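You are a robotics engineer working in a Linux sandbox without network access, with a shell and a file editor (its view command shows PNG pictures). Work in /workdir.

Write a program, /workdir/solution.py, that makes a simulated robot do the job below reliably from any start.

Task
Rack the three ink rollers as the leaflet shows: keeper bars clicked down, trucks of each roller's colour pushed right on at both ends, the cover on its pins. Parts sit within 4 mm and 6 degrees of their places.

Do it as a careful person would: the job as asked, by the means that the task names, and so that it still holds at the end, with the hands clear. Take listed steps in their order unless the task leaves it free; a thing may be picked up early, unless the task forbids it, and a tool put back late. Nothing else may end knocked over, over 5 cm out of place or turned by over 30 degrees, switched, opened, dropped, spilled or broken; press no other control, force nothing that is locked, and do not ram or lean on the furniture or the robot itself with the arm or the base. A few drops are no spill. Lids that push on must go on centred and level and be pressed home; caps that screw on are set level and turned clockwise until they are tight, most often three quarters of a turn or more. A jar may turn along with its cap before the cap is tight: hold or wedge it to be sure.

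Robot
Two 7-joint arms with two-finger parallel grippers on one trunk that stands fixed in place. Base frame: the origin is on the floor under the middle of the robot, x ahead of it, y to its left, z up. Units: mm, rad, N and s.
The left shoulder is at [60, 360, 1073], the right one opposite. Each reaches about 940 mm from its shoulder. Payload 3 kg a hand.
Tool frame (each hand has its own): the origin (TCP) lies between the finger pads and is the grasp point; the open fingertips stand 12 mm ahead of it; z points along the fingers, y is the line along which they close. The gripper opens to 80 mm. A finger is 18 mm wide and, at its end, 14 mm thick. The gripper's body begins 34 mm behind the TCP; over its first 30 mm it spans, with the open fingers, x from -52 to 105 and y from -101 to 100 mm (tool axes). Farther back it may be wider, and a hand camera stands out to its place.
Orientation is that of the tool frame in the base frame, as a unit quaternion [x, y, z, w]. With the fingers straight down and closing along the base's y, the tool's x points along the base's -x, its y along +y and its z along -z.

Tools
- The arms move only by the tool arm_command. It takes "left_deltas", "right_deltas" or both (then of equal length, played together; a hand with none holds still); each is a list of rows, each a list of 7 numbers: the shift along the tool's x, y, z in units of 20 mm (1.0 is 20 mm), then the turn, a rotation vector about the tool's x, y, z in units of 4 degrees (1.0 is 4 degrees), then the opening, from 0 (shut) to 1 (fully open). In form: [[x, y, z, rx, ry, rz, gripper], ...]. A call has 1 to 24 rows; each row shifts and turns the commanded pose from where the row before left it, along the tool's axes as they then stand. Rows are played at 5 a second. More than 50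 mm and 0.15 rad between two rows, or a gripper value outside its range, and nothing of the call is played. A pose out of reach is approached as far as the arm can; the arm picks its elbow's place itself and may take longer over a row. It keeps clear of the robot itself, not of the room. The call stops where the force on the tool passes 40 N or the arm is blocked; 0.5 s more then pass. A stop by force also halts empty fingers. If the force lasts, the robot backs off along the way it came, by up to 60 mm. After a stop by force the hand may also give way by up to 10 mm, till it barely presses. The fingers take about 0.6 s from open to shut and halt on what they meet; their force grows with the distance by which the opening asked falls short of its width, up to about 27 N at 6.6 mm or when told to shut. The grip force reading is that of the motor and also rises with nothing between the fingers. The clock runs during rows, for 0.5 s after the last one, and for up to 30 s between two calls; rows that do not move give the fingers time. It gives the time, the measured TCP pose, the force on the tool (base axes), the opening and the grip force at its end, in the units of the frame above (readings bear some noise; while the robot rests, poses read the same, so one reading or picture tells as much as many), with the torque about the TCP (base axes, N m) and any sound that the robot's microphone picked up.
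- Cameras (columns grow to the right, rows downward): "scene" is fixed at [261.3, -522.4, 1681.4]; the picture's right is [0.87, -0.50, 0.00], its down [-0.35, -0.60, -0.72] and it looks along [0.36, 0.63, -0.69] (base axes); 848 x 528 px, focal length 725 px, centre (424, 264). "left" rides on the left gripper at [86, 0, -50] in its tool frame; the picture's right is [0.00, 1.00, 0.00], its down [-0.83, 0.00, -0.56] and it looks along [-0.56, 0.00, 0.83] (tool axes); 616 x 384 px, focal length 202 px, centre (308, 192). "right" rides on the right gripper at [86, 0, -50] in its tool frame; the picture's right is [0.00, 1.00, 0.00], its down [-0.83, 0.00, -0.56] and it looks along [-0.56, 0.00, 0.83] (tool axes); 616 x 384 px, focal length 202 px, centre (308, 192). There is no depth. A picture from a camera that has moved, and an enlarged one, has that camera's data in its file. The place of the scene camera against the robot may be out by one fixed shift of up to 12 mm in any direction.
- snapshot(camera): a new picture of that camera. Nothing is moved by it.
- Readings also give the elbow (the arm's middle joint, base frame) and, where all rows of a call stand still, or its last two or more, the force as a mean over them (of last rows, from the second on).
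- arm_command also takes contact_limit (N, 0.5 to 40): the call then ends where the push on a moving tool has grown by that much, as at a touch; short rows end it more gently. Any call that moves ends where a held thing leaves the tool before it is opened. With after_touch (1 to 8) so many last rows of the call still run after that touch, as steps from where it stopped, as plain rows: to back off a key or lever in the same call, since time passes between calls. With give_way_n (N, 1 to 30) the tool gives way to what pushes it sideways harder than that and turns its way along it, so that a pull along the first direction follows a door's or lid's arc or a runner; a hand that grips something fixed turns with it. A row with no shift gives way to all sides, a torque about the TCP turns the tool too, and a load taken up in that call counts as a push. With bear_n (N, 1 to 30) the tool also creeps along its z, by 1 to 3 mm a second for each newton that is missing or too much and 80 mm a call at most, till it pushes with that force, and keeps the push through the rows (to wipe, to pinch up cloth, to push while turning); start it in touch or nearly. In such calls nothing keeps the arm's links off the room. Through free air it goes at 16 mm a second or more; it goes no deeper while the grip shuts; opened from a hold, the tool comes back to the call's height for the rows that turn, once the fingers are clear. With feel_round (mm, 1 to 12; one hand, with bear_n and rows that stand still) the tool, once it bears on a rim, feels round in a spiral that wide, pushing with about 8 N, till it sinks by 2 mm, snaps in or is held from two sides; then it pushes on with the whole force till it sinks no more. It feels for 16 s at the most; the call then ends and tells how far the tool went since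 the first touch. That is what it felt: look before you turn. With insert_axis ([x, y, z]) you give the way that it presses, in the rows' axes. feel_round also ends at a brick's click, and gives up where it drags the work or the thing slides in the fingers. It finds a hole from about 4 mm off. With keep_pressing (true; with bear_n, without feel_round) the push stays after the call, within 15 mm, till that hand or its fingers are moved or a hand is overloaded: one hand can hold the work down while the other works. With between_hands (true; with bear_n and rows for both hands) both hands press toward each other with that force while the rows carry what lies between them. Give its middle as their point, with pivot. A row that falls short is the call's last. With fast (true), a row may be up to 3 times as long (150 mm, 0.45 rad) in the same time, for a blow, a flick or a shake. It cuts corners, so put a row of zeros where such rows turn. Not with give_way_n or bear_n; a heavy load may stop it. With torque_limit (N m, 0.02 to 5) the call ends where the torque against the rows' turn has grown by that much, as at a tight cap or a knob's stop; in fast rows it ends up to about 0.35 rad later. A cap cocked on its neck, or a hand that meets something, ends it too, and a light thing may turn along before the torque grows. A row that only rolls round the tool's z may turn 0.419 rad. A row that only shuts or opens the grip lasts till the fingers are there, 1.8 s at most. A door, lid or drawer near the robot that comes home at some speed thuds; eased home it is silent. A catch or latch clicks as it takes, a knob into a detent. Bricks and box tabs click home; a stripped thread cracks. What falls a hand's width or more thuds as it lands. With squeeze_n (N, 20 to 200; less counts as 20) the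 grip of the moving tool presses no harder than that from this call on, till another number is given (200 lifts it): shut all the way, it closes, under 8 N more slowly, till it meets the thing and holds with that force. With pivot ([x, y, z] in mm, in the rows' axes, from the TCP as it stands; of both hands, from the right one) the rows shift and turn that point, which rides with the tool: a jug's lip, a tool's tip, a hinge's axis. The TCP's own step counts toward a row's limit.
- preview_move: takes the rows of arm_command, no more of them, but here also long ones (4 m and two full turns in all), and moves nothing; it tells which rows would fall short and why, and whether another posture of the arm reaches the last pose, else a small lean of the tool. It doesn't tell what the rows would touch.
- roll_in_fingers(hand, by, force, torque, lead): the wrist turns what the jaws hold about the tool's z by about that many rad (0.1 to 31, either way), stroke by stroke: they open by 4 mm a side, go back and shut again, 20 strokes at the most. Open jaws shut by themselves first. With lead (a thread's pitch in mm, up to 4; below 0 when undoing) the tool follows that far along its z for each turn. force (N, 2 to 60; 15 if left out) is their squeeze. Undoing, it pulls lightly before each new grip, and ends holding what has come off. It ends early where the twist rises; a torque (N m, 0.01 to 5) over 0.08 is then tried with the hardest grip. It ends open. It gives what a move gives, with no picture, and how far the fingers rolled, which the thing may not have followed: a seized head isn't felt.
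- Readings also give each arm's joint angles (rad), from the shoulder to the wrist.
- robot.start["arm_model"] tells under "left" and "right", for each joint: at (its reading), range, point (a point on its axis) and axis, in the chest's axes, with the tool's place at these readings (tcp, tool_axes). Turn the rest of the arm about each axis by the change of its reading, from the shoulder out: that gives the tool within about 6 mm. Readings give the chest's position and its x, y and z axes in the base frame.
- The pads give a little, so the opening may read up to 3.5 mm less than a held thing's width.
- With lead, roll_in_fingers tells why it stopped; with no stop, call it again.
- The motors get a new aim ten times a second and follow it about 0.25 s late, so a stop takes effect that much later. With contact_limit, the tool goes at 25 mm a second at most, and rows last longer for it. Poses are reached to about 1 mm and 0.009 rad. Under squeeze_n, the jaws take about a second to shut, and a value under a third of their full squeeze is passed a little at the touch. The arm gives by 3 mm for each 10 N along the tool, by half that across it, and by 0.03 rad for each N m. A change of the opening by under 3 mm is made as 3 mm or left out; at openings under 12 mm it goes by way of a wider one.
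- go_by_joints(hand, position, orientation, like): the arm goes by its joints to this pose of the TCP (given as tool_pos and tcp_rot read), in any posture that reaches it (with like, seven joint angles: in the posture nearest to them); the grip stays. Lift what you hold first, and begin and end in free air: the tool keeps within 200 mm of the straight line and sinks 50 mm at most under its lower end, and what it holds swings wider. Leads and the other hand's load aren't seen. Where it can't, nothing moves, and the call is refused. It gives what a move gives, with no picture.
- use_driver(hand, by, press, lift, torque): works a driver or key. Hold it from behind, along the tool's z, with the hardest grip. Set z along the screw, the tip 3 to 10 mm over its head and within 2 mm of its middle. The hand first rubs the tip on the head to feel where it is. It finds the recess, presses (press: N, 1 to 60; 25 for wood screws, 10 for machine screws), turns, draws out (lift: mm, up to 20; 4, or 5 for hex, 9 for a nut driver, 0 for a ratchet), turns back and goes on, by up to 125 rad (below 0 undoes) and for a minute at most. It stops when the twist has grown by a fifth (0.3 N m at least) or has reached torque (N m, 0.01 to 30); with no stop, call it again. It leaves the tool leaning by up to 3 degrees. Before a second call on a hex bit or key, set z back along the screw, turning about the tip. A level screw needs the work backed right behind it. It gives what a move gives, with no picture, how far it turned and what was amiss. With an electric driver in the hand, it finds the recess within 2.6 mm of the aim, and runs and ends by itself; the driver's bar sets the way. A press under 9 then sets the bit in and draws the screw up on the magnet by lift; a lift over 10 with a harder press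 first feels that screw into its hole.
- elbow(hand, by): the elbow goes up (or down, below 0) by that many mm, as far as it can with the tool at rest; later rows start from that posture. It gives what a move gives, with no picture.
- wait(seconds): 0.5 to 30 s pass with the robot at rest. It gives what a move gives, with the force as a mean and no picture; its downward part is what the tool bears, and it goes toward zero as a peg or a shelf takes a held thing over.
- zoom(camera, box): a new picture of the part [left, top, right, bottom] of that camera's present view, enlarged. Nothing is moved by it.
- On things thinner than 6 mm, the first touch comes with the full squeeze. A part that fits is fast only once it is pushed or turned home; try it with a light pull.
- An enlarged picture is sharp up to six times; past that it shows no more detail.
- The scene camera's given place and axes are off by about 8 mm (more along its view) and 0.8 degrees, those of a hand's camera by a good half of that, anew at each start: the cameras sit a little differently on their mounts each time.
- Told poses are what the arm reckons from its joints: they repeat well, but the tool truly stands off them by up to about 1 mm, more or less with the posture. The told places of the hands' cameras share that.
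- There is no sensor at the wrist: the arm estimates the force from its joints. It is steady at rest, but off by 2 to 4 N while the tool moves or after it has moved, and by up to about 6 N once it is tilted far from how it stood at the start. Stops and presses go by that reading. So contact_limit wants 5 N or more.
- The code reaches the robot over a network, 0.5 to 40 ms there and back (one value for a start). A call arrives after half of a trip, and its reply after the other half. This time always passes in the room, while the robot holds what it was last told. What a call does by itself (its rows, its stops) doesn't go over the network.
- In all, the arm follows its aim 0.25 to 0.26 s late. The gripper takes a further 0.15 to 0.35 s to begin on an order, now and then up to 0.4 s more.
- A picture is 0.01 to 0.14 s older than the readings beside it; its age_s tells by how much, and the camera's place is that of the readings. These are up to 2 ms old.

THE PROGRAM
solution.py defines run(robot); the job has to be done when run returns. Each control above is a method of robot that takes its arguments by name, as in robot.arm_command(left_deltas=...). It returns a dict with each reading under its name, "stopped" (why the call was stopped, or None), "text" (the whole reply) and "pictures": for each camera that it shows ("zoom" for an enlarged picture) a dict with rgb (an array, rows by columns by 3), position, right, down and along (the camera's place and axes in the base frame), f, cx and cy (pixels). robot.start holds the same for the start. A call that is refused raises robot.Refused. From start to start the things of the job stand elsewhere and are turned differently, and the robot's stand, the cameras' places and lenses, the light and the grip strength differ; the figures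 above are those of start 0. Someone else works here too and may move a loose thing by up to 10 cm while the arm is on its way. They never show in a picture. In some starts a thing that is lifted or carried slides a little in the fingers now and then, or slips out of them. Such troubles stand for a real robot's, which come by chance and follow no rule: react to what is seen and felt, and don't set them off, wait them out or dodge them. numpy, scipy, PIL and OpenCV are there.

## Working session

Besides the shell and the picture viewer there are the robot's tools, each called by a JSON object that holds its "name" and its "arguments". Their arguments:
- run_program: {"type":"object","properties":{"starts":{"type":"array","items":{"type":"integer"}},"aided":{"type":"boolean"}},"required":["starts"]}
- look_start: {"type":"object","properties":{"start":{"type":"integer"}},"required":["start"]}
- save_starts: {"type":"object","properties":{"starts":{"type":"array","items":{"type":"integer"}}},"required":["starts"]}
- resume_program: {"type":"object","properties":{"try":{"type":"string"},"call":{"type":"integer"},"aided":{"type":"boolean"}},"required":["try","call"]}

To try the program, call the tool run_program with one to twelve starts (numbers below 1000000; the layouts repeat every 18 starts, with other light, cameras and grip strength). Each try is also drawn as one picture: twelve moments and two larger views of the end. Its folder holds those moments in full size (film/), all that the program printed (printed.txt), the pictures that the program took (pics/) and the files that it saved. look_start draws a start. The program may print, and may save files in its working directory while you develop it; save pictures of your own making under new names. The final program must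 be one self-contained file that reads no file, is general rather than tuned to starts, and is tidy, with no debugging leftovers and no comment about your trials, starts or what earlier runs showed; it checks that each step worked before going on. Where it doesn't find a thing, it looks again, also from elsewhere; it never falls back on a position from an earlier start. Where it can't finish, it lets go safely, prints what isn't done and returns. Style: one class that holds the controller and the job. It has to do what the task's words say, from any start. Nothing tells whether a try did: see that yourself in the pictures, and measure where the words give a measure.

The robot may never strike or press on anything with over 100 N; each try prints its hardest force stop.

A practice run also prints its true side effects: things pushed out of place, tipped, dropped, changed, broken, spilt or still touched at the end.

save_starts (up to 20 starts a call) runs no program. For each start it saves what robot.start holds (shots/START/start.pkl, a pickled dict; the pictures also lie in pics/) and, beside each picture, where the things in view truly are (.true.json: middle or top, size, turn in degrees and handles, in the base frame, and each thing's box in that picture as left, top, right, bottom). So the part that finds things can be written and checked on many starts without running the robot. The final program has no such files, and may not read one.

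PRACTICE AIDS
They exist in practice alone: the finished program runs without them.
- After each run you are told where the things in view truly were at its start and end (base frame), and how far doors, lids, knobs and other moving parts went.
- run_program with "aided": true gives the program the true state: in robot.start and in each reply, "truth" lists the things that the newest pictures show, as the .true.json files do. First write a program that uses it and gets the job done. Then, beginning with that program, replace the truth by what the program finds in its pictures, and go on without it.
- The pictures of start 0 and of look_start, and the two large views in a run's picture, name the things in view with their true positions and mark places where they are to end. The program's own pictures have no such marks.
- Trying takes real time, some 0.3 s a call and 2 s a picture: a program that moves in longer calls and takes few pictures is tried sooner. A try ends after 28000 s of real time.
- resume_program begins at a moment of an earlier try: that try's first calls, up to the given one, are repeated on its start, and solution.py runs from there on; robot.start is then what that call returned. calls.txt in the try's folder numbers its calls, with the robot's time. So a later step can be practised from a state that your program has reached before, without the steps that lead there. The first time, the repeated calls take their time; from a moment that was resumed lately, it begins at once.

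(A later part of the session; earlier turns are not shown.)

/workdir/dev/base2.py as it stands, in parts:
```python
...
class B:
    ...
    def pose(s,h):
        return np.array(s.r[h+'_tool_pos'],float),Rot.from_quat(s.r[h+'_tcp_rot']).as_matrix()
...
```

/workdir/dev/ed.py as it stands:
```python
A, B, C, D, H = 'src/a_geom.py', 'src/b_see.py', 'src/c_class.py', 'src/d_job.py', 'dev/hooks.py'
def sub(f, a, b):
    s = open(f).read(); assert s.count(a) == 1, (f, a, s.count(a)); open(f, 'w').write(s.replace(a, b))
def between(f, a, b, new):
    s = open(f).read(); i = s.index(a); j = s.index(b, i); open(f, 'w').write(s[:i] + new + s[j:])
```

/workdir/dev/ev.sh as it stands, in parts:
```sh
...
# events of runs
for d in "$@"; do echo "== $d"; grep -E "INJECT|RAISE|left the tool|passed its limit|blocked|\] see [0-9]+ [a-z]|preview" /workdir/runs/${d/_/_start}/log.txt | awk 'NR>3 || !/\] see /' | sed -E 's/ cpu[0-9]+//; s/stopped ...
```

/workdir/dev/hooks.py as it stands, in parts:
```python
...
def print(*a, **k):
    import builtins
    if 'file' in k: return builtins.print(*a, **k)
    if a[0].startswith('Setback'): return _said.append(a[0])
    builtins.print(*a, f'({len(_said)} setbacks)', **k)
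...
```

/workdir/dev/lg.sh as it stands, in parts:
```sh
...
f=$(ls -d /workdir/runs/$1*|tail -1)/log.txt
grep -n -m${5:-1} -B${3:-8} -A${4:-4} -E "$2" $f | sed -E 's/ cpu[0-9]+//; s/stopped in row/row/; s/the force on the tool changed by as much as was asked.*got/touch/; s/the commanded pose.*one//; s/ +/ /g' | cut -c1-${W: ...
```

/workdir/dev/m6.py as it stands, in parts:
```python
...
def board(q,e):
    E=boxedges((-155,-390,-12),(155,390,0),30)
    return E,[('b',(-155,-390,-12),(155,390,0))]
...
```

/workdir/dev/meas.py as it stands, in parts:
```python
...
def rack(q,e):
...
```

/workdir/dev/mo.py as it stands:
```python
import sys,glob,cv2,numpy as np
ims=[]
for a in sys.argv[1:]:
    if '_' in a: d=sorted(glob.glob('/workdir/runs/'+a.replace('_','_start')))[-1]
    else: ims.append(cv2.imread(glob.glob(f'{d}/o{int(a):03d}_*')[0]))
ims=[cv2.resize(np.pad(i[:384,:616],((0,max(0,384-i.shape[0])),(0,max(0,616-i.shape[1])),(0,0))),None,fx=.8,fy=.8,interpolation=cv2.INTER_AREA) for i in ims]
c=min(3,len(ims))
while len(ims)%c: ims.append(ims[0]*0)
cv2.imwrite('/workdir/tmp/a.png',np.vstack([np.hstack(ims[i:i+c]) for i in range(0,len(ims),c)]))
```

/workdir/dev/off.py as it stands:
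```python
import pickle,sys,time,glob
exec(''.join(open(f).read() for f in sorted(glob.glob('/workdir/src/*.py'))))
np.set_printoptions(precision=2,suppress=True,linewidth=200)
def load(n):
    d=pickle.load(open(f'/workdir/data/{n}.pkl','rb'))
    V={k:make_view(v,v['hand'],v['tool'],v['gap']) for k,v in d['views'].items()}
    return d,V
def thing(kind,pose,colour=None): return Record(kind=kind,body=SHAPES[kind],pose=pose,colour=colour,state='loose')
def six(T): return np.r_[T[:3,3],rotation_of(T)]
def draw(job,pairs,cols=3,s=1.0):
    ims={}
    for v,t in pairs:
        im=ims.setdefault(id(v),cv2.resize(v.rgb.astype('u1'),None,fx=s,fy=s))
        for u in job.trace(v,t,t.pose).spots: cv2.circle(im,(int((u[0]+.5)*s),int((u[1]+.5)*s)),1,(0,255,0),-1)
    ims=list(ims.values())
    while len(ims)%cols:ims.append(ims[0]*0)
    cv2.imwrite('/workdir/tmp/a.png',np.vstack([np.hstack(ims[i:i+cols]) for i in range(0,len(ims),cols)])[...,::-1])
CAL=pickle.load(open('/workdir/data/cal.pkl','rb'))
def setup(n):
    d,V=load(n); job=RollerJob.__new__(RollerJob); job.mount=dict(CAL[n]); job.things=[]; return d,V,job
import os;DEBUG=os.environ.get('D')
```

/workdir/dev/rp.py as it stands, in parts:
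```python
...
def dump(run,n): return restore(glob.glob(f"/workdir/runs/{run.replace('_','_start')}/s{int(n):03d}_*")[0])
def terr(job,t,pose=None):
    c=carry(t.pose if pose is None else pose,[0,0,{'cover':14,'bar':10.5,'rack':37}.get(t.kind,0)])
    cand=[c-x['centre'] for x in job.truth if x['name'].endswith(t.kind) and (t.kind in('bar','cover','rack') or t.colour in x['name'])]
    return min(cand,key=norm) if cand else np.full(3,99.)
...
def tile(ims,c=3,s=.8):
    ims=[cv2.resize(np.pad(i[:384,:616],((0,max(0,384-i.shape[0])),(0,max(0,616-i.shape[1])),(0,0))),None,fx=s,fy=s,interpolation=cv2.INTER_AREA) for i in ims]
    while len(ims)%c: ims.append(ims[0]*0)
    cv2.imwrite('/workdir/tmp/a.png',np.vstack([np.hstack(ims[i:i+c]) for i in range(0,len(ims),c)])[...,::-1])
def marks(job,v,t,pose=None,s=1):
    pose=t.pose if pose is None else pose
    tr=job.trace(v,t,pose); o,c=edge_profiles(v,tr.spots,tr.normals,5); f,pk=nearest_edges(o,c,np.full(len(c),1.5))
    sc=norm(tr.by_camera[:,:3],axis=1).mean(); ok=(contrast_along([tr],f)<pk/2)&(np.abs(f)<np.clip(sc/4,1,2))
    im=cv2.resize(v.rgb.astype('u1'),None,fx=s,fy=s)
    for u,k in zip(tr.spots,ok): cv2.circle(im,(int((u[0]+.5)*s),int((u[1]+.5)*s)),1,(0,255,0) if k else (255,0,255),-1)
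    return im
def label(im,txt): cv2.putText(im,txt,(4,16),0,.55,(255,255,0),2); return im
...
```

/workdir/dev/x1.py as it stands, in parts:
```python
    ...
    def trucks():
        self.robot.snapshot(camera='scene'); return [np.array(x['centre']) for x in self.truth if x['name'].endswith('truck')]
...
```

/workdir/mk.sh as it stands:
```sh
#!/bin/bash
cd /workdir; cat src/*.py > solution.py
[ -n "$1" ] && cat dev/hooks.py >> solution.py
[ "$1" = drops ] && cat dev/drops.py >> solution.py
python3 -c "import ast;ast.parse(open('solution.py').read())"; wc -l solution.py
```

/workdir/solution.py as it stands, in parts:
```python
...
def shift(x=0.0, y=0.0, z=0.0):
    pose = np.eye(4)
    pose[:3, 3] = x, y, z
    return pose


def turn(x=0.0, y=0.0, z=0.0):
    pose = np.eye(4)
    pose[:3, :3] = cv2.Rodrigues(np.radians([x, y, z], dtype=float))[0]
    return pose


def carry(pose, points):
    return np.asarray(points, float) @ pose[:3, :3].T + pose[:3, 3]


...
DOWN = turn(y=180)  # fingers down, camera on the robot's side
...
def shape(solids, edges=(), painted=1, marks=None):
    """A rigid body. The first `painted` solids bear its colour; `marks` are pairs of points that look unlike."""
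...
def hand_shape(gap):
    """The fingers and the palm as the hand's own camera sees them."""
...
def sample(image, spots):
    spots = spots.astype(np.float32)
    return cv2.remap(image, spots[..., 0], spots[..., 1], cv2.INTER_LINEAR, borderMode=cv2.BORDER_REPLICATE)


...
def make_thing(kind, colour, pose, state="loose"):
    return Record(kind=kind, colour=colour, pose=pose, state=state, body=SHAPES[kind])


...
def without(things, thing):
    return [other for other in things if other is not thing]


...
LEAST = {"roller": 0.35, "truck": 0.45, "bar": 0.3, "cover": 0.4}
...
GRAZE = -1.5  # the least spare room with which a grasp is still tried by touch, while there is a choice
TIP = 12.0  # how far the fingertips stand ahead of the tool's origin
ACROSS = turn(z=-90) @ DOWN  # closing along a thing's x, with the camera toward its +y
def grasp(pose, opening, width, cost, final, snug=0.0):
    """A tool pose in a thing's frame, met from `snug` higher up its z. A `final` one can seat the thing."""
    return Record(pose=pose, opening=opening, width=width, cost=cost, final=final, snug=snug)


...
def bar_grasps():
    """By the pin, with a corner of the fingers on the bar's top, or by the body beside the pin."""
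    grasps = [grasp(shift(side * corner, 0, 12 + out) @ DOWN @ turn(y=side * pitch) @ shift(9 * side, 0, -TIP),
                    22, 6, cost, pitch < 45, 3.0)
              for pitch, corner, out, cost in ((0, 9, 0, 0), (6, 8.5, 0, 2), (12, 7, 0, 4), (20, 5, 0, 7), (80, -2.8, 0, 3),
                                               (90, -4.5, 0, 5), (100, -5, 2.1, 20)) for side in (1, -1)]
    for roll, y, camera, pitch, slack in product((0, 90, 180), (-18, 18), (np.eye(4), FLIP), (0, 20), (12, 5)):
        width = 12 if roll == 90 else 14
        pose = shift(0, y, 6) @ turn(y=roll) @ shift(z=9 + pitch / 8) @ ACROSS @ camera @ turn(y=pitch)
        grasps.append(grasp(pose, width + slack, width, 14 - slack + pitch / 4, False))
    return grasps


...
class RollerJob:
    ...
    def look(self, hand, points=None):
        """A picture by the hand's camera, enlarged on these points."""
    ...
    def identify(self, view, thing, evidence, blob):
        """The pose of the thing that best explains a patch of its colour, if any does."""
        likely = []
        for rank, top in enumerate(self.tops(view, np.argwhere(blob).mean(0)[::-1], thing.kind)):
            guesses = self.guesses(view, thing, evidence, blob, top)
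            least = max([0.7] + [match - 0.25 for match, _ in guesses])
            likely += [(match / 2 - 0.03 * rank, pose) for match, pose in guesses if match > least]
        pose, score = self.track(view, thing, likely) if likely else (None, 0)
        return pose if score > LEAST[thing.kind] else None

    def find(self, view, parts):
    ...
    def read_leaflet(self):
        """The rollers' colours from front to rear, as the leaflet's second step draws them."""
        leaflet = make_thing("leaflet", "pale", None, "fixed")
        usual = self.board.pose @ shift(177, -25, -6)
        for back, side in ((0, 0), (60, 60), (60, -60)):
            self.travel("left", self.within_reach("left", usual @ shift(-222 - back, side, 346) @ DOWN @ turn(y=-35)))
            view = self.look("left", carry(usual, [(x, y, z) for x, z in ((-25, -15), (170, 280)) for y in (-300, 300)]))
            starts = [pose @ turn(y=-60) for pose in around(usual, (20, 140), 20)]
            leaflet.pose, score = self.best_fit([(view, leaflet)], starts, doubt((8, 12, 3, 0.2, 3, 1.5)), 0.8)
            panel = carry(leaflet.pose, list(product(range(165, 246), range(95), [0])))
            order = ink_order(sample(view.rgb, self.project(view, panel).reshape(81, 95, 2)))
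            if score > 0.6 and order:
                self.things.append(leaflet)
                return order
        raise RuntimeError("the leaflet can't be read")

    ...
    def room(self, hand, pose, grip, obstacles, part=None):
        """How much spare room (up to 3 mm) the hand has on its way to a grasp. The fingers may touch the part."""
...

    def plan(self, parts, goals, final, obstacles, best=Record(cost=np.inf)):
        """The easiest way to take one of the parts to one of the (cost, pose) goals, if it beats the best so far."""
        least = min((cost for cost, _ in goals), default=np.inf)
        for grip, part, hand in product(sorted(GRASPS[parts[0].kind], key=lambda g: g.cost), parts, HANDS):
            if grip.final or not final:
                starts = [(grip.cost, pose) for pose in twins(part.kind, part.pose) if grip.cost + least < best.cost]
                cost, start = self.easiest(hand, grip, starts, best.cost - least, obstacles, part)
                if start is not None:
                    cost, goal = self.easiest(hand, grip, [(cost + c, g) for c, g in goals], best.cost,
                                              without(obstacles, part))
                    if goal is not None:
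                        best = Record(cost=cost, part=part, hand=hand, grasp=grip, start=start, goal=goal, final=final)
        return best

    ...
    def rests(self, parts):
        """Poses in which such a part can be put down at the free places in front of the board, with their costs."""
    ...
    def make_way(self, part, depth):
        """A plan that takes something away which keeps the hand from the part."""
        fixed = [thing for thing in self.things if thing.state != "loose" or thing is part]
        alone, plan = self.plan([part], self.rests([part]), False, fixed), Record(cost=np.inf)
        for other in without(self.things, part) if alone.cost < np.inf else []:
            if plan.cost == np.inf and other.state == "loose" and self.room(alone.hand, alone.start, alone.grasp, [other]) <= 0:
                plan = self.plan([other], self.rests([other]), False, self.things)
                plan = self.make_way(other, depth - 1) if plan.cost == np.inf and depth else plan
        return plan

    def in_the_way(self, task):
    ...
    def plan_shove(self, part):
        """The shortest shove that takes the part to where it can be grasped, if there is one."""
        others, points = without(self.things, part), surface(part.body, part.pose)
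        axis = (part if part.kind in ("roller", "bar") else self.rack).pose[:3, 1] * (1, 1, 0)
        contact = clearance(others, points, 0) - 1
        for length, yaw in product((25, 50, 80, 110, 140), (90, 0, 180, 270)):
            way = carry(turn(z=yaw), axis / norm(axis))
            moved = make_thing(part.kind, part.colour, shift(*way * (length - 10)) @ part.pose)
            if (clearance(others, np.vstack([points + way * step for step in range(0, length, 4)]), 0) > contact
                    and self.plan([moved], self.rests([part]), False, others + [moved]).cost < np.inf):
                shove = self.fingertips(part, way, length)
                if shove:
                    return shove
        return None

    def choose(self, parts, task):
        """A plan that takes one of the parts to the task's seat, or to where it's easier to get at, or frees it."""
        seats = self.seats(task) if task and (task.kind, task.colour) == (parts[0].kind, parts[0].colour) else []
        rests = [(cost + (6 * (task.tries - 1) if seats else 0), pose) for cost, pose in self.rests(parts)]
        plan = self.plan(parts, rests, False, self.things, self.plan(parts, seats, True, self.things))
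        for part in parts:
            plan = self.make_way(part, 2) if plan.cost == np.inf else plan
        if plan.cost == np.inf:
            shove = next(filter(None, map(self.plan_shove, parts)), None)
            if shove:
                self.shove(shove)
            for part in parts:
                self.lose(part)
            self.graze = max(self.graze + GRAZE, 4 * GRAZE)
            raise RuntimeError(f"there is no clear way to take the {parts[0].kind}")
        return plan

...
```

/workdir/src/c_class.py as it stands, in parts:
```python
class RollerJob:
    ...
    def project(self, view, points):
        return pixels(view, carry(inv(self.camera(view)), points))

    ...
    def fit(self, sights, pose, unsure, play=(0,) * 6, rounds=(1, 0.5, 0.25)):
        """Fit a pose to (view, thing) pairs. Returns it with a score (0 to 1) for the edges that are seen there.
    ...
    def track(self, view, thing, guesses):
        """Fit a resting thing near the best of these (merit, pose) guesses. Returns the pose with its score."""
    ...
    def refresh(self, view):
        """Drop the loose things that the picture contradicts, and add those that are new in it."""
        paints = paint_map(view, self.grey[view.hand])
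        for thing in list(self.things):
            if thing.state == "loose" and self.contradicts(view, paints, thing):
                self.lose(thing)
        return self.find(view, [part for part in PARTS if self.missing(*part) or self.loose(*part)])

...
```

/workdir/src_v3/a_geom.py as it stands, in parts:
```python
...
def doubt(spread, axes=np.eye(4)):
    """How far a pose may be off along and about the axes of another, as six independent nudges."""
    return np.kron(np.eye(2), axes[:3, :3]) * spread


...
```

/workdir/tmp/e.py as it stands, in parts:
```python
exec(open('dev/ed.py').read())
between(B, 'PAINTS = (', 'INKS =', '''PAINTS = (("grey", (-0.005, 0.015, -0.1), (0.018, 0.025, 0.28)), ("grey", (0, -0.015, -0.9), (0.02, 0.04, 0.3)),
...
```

```bash
cd /workdir && awk -F'[][s]' '$2>=455 && $2<=680' runs/034_start128/log.txt | sed -E 's/ cpu[0-9]+//; s/stopped in row/row/; s/the force on the tool changed by as much as was asked.*got/touch/; s/the commanded pose.*one//; s/ +/ /g' | cut -c1-200
```

```text
[459s] ! None snap
[461s] drive the right keeper bar True [-0. -0.1 -0.1] [-10.0, 3.9, 24.1]
[465s] offset 27 0.83 [-0.4 0.1 -0.1 0. 0.4 0.2] err[ 0.5 -1.1 -0.6]
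[466s] plan black truck left final cost 11.5 g3 [770.1 -9.4 772.1] yaw -91 tilt 11 [596.6 312.1 813.2] yaw -90 tilt 8
[469s] see 28
[469s] plan black truck left final cost 10.8 g3 [770.4 -10.7 771.7] yaw -91 tilt 11 [596.6 312.1 813.2] yaw -90 tilt 8
[477s] pinched 27.2
[479s] ! row 14 (left hand): the held thing left the tool; 
[482s] lose black truck [775.4 244.7 853.5]
[482s] RAISE travel the truck slipped out of the fingers
[487s] see 29 black truck [122.5 -0.9 7.3] err[ 2. -1.9 0.4];
[487s] plan black truck left stage cost 115.0 g19 [775.9 207.1 768.6] yaw -0 tilt 9 [444.7 77.3 756.6] yaw 0 tilt 10
[494s] see 30
[494s] plan black truck left stage cost 114.3 g19 [775.1 207.6 768.5] yaw 0 tilt 9 [444.7 77.3 756.6] yaw 0 tilt 10
[507s] pinched 27.2
[514s] ! row 10 (left hand): touch None
[516s] RAISE put_down something lies where the truck was to be put down
[523s] ! row 10 (left hand): touch None
[529s] put down
[529s] plan black truck left stage cost 74.2 g13 [445.5 171.6 758.5] yaw 60 tilt 47 [434.5 167.2 762.9] yaw 0 tilt 27
[535s] see 31
[535s] plan black truck left stage cost 72.3 g13 [444.2 172. 758.9] yaw 60 tilt 46 [434.5 167.2 762.9] yaw 0 tilt 27
[546s] pinched 27.2
[548s] ! row 8 (left hand): the held thing left the tool; 
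[550s] lose black truck [443.6 168.7 820.7]
[550s] RAISE travel the truck slipped out of the fingers
[554s] see 32 black truck [-199.5 -38.7 -4.1] err[ 1. -1.3 0.7]; blue truck [-208.5 -135.2 3. ] err[ 0.9 -0.9 0.8];
[554s] plan black truck left stage cost 123.1 g21 [452.8 169.6 755.5] yaw -0 tilt 1 [443.5 167.3 755.2] yaw -90 tilt 0
[562s] see 33
[562s] plan black truck left stage cost 122.4 g21 [452. 169.1 755.2] yaw -0 tilt 1 [443.5 167.3 755.2] yaw -90 tilt 0
[575s] pinched 27.2
[584s] ! row 12 (left hand): touch None
[590s] put down
[592s] plan black truck left stage cost 84.4 g13 [441.2 163.2 758.5] yaw -120 tilt 47 [434.5 167.2 762.9] yaw 0 tilt 27
[598s] see 34
[598s] plan black truck left stage cost 83.1 g13 [441.2 163.5 760.1] yaw -120 tilt 46 [434.5 167.2 762.9] yaw 0 tilt 27
[606s] pinched 26.8
[616s] joints left [-0.8 0.5 1.1 2.6 -2. 0.6 2.1]
[619s] ! row 10 (left hand): touch None
[624s] put down
[626s] plan black truck left final cost 7.2 g3 [436.9 167.1 760.3] yaw 0 tilt 8 [596.6 312.1 813.2] yaw -90 tilt 8
[632s] unwound [-0.1 -0. 0.1 2.5 0. 0.6 -0. ]
[638s] see 35 black truck [-211.9 -35.1 2.7] err[-0.3 -1.7 0.5];
[638s] plan black truck left final cost 7.0 g3 [434.2 173.3 759.6] yaw 0 tilt 9 [596.6 312.1 813.2] yaw -90 tilt 8
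[650s] pinched 26.8
[652s] ! row 18 (left hand): the held thing left the tool; 
[656s] lose black truck [559. 339.8 836.7]
[656s] RAISE travel the truck slipped out of the fingers
[656s] ! None thud
[657s] ! None thud
[661s] joints left [-0.9 -0.1 0.9 2.3 0.1 0.8 -0. ]
[661s] see 36
[665s] see 37
[671s] joints left [-1. -0.1 1. 2.3 0.1 0.8 1.5]
[671s] see 38
[671s] plan black truck right stage cost 70.8 g0 [821.4 -66. 771. ] yaw -3 tilt 25 [443.5 167.3 758.9] yaw 90 tilt 0
```

```bash
cd /workdir && cat > dev/ghost.py <<'E'
import re,sys,glob
for d in sys.argv[1:]:
  for f in sorted(glob.glob(f'/workdir/runs/{d}*/log.txt')):
    for l in open(f):
        if '] see ' in l:
            for m in re.finditer(r'(\w+ \w+) \[([^\]]*)\] err\[([^\]]*)\]',l):
                e=[float(x) for x in m[3].split()]
                if max(map(abs,e))>7: print(f.split('/')[-2],l.split(']')[0][1:],l.split()[3 if 'cpu' in l.split()[1] else 2],m[1],m[2],'err',m[3])
E
python3 dev/ghost.py 031 034 035 | sed -E 's/ +/ /g'; grep -n -A3 "see 59\|see 60" runs/034_start128/log.txt | cut -c1-160; python3 dev/mo.py 034_128 59 60
```

```text
031_start133 196s cpu30 16 blue roller 58.8 146.4 46.2 err 3.5 2.8 -7.3
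031_start133 203s cpu32 17 black truck 28.4 -63.1 79.6 err -117.2 141.2 65.1
034_start128 887s cpu87 59 black truck 25.1 -57.7 26.5 err 82. -156.8 -27.9
034_start128 918s cpu119 60 black truck -25.6 -66. 26.9 err 31.2 -165.2 -27.5
035_start132 412s cpu16 11 red roller -93.6 310. 32. err -3.1 -3.1 11.1
170:[887s cpu87] see 59 black truck [ 25.1 -57.7  26.5] err[  82.  -156.8  -27.9];
171-[887s cpu117] lose black truck [678.  150.2 779.1]
172-[887s cpu117] RAISE choose there is no clear way to take the truck
173:[918s cpu119] see 60 black truck [-25.6 -66.   26.9] err[  31.2 -165.2  -27.5];
174-[918s cpu168] lose black truck [627.2 141.8 779.5]
175-[918s cpu168] RAISE choose there is no clear way to take the truck
176-[950s cpu169] see 61
```

View /workdir/tmp/a.png

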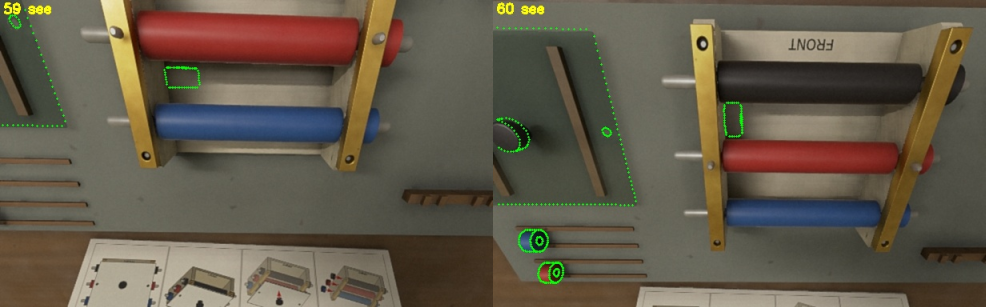

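```bash
cd /workdir && export OMP_NUM_THREADS=1 && python3 - <<'E'
exec(open('/workdir/dev/rp.py').read())
ims=[]
for r,n in (('034_128',59),('034_128',60),('031_133',17),('034_128',29),('035_132',49),('035_132',51),('030_128',52)):
    job,v=dump(r,n)
    for t in job.refresh(v):
        if t.kind=='truck':
            print(r,n,t.colour,terr(job,t).round(),round(job.fit([(v,t)],t.pose,doubt(0),rounds=())[1],2), round(job.track(v,t,[(0,t.pose)])[1],2))
            c=job.project(v,t.pose[None,:3,3])[0]; im=marks(job,v,t,s=2); x,y=(2*c).astype(int)
            ims.append(label(np.pad(im,((200,200),(320,320),(0,0)))[y+8:y+392,x+12:x+628].copy(),f'{r} {n}'))
tile(ims,3,.7)
E
```

```text
034_128 59 black [  82. -157.  -28.] 0.53 0.45
034_128 60 black [  31. -165.  -28.] 0.7 0.53
034_128 29 black [ 2. -2.  0.] 0.93 0.91
035_132 49 black [ 2. -1. -0.] 0.92 0.89
035_132 51 black [1. 0. 1.] 0.95 0.93
030_128 52 black [ 1. -1.  0.] 0.82 0.77
030_128 52 black [-0. -2.  0.] 0.83 0.88
```

View /workdir/tmp/a.png

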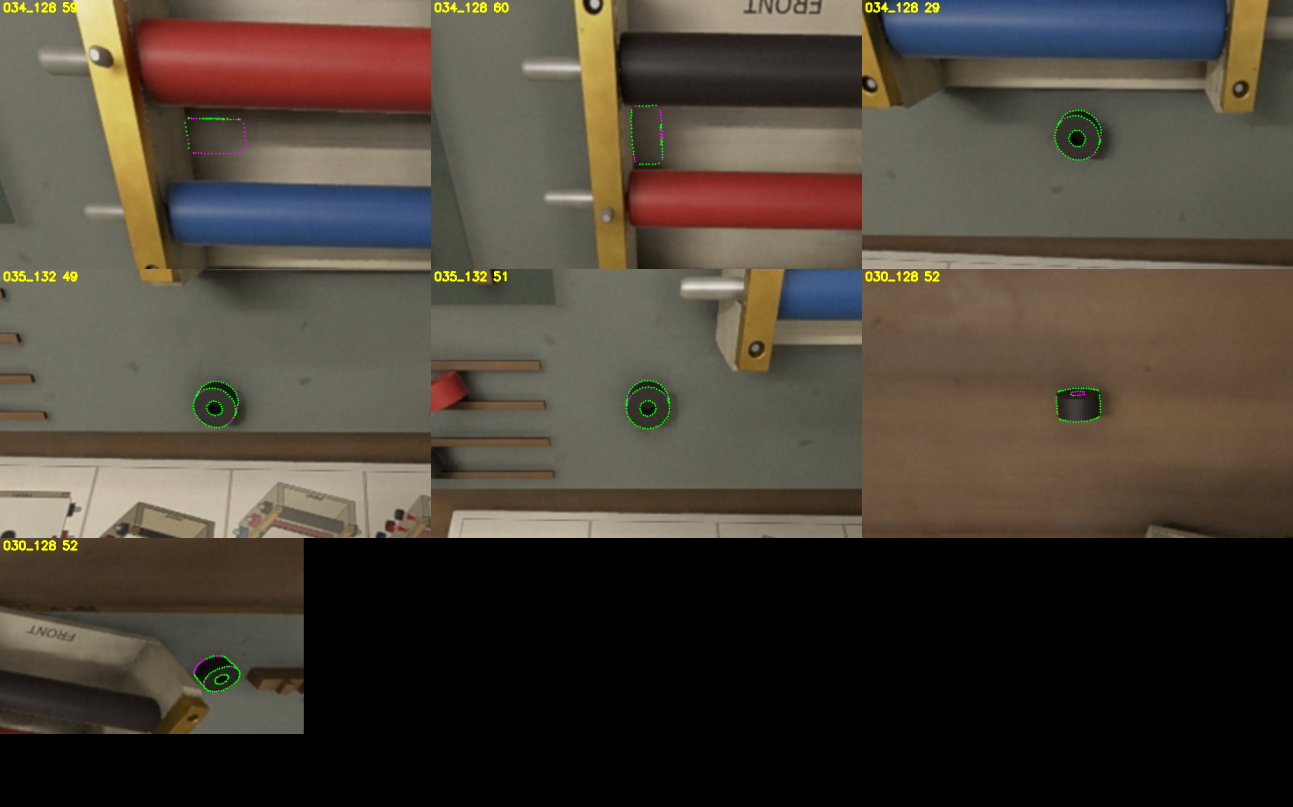

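```bash
cd /workdir && export OMP_NUM_THREADS=1 && python3 - <<'E'
exec(open('dev/ed.py').read())
sub(C,'''        pose, score = self.track(view, thing, likely) if likely else (None, 0)
        return pose if score > LEAST[thing.kind] else None
''','''        if not likely:
            return None
        pose, score = self.track(view, thing, likely)
        # The shadows in the rack's corners look somewhat like black trucks.
        in_rack = np.abs(carry(inv(self.rack.pose), pose[:3, 3])[:2]).max() < 76
        shady = in_rack and (thing.kind, thing.colour) == ("truck", "black")
        return pose if score > LEAST[thing.kind] + 0.15 * shady else None
''')
E
./mk.sh; awk 'length>120{print FILENAME":"FNR": "$0}' src/*.py; python3 -m pyflakes solution.py 2>&1 | head
```

```text
1739 solution.py
src/b_see.py:11:     return Record(hand=hand, tool=tool, gap=gap, fingers=Record(body=hand_shape(gap), pose=tool), rgb=rgb, f=picture["f"],
src/b_see.py:182:               for pitch, corner, out, cost in ((0, 9, 0, 0), (6, 8.5, 0, 2), (12, 7, 0, 4), (20, 5, 0, 7), (80, -2.8, 0, 3),
src/b_see.py:217:         "bar": [(abs(tilt) / 3, turn(z=yaw) @ turn(y=tilt)) for tilt in (0, 20, -20, 35, -35) for yaw in (0, 90, 180, 270)]
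src/c_class.py:119:         """The pose, lifted only so far that the hand and its load are well clear: what slips then hasn't far to fall."""
src/c_class.py:307:             across, lengthwise = (np.sqrt(np.minimum(norm(sample(tones, spots + way) - sample(tones, spots - way), axis=2), 25))
src/c_class.py:613:             view = self.look("left", carry(usual, [(x, y, z) for x, z in ((-25, -15), (170, 280)) for y in (-300, 300)]))
src/d_job.py:75:             if plan.cost == np.inf and other.state == "loose" and self.room(alone.hand, alone.start, alone.grasp, [other]) <= 0:
src/d_job.py:151:         """A bar that lies on its side, or a small part that a filled rack would keep the hands from, if there is one."""
src/d_job.py:152:         filled = self.things + [make_thing(task.kind, task.colour, self.rack.pose @ task.seat) for task in self.tasks[:-1]]
python3.13: No module named pyflakes
```

```bash
cd /workdir && export OMP_NUM_THREADS=1 && python3 - <<'E'
exec(open('dev/ed.py').read())
sub(B,'''    return Record(hand=hand, tool=tool, gap=gap, fingers=Record(body=hand_shape(gap), pose=tool), rgb=rgb, f=picture["f"],
                  centre=np.array([picture["cx"], picture["cy"]]) - 0.5, limits=np.array(rgb.shape[1::-1]),
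                  tones=cv2.GaussianBlur(16 * np.sqrt(rgb + 4), (0, 0), 0.8))
''','''    return Record(hand=hand, tool=tool, gap=gap, fingers=Record(body=hand_shape(gap), pose=tool),
                  rgb=rgb, tones=cv2.GaussianBlur(16 * np.sqrt(rgb + 4), (0, 0), 0.8), f=picture["f"],
                  centre=np.array([picture["cx"], picture["cy"]]) - 0.5, limits=np.array(rgb.shape[1::-1]))
''')
sub(B,'''    grasps = [grasp(shift(side * corner, 0, 12 + out) @ DOWN @ turn(y=side * pitch) @ shift(9 * side, 0, -TIP),
                    22, 6, cost, pitch < 45, 3.0)
              for pitch, corner, out, cost in ((0, 9, 0, 0), (6, 8.5, 0, 2), (12, 7, 0, 4), (20, 5, 0, 7), (80, -2.8, 0, 3),
                                               (90, -4.5, 0, 5), (100, -5, 2.1, 20)) for side in (1, -1)]
''','''    by_pin = ((0, 9, 0, 0), (6, 8.5, 0, 2), (12, 7, 0, 4), (20, 5, 0, 7),
              (80, -2.8, 0, 3), (90, -4.5, 0, 5), (100, -5, 2.1, 20))
    grasps = [grasp(shift(side * corner, 0, 12 + out) @ DOWN @ turn(y=side * pitch) @ shift(9 * side, 0, -TIP),
                    22, 6, cost, pitch < 45, 3.0) for pitch, corner, out, cost in by_pin for side in (1, -1)]
''')
sub(B,'''        "bar": [(abs(tilt) / 3, turn(z=yaw) @ turn(y=tilt)) for tilt in (0, 20, -20, 35, -35) for yaw in (0, 90, 180, 270)]
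''','''        "bar": [(abs(tilt) / 3, turn(z=yaw) @ turn(y=tilt))
                for tilt in (0, 20, -20, 35, -35) for yaw in (0, 90, 180, 270)]
''')
sub(C,'''"""The pose, lifted only so far that the hand and its load are well clear: what slips then hasn't far to fall."""''',
 '''"""The pose, lifted only so far that the hand and its load are well clear of everything."""''')
sub(C,'''            across, lengthwise = (np.sqrt(np.minimum(norm(sample(tones, spots + way) - sample(tones, spots - way), axis=2), 25))
                                  for way in (along[..., ::-1] * (-1, 1), along))
''','''            changes = [norm(sample(tones, spots + way) - sample(tones, spots - way), axis=2)
                       for way in (along[..., ::-1] * (-1, 1), along)]
            across, lengthwise = np.sqrt(np.minimum(changes, 25))
''')
sub(C,'''        usual = self.board.pose @ shift(177, -25, -6)
''','''        usual = self.board.pose @ shift(177, -25, -6)
        region = carry(usual, [(x, y, z) for x, z in ((-25, -15), (170, 280)) for y in (-300, 300)])
''')
sub(C,'''self.look("left", carry(usual, [(x, y, z) for x, z in ((-25, -15), (170, 280)) for y in (-300, 300)]))''','''self.look("left", region)''')
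sub(D,'''        alone, plan = self.plan([part], self.rests([part]), False, fixed), Record(cost=np.inf)
        for other in without(self.things, part) if alone.cost < np.inf else []:
            if plan.cost == np.inf and other.state == "loose" and self.room(alone.hand, alone.start, alone.grasp, [other]) <= 0:
                plan = self.plan([other], self.rests([other]), False, self.things)
                plan = self.make_way(other, depth - 1) if plan.cost == np.inf and depth else plan
        return plan
''','''        alone = self.plan([part], self.rests([part]), False, fixed)
        for other in without(self.things, part) if alone is not NO_PLAN else []:
            if other.state == "loose" and self.room(alone.hand, alone.start, alone.grasp, [other]) <= 0:
                plan = self.plan([other], self.rests([other]), False, self.things)
                if plan is NO_PLAN and depth:
                    plan = self.make_way(other, depth - 1)
                if plan is not NO_PLAN:
                    return plan
        return NO_PLAN
''')
sub(D,'best=Record(cost=np.inf)):','best=NO_PLAN):')
sub(D,'False, others + [moved]).cost < np.inf):','False, others + [moved]) is not NO_PLAN):')
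sub(D,'''            plan = self.make_way(part, 2) if plan.cost == np.inf else plan
        if plan.cost == np.inf:
''','''            plan = self.make_way(part, 2) if plan is NO_PLAN else plan
        if plan is NO_PLAN:
''')
sub(B,'''TIP = 12.0''','''NO_PLAN = Record(cost=np.inf)
TIP = 12.0''')
sub(D,'''        """A bar that lies on its side, or a small part that a filled rack would keep the hands from, if there is one."""
        filled = self.things + [make_thing(task.kind, task.colour, self.rack.pose @ task.seat) for task in self.tasks[:-1]]
''','''        """A bar that lies on its side, or a small part that a filled rack would keep the hands from, if any."""
        filled = self.things + [make_thing(task.kind, task.colour, self.rack.pose @ task.seat)
                                for task in self.tasks if task.kind != "cover"]
''')
E
./mk.sh; awk 'length>120{print FILENAME":"FNR": "$0}' src/*.py
python3 - <<'E'
import ast,re
s=open('/workdir/solution.py').read(); t=ast.parse(s)
names=[n.name for n in ast.walk(t) if isinstance(n,ast.FunctionDef)]+[x.id for n in t.body if isinstance(n,ast.Assign) for tt in n.targets for x in ast.walk(tt) if isinstance(x,ast.Name)]+[a.asname or a.name for n in t.body if isinstance(n,(ast.Import,ast.ImportFrom)) for a in n.names]
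print([n for n in names if len(re.findall(r'\b'+n+r'\b',s))<2])
for f in ast.walk(t):
    if isinstance(f,ast.FunctionDef):
        st={x.id for x in ast.walk(f) if isinstance(x,ast.Name) and isinstance(x.ctx,ast.Store)}|{a.arg for a in f.args.args}
        ld={x.id for x in ast.walk(f) if isinstance(x,ast.Name) and isinstance(x.ctx,ast.Load)}
        u=st-ld-{'_'}
        if u: print(f.name,u)
E
./mk.sh dev
```

```text
1747 solution.py
['__init__']
calibrate {'score'}
press_on {'cost'}
1845 solution.py
```

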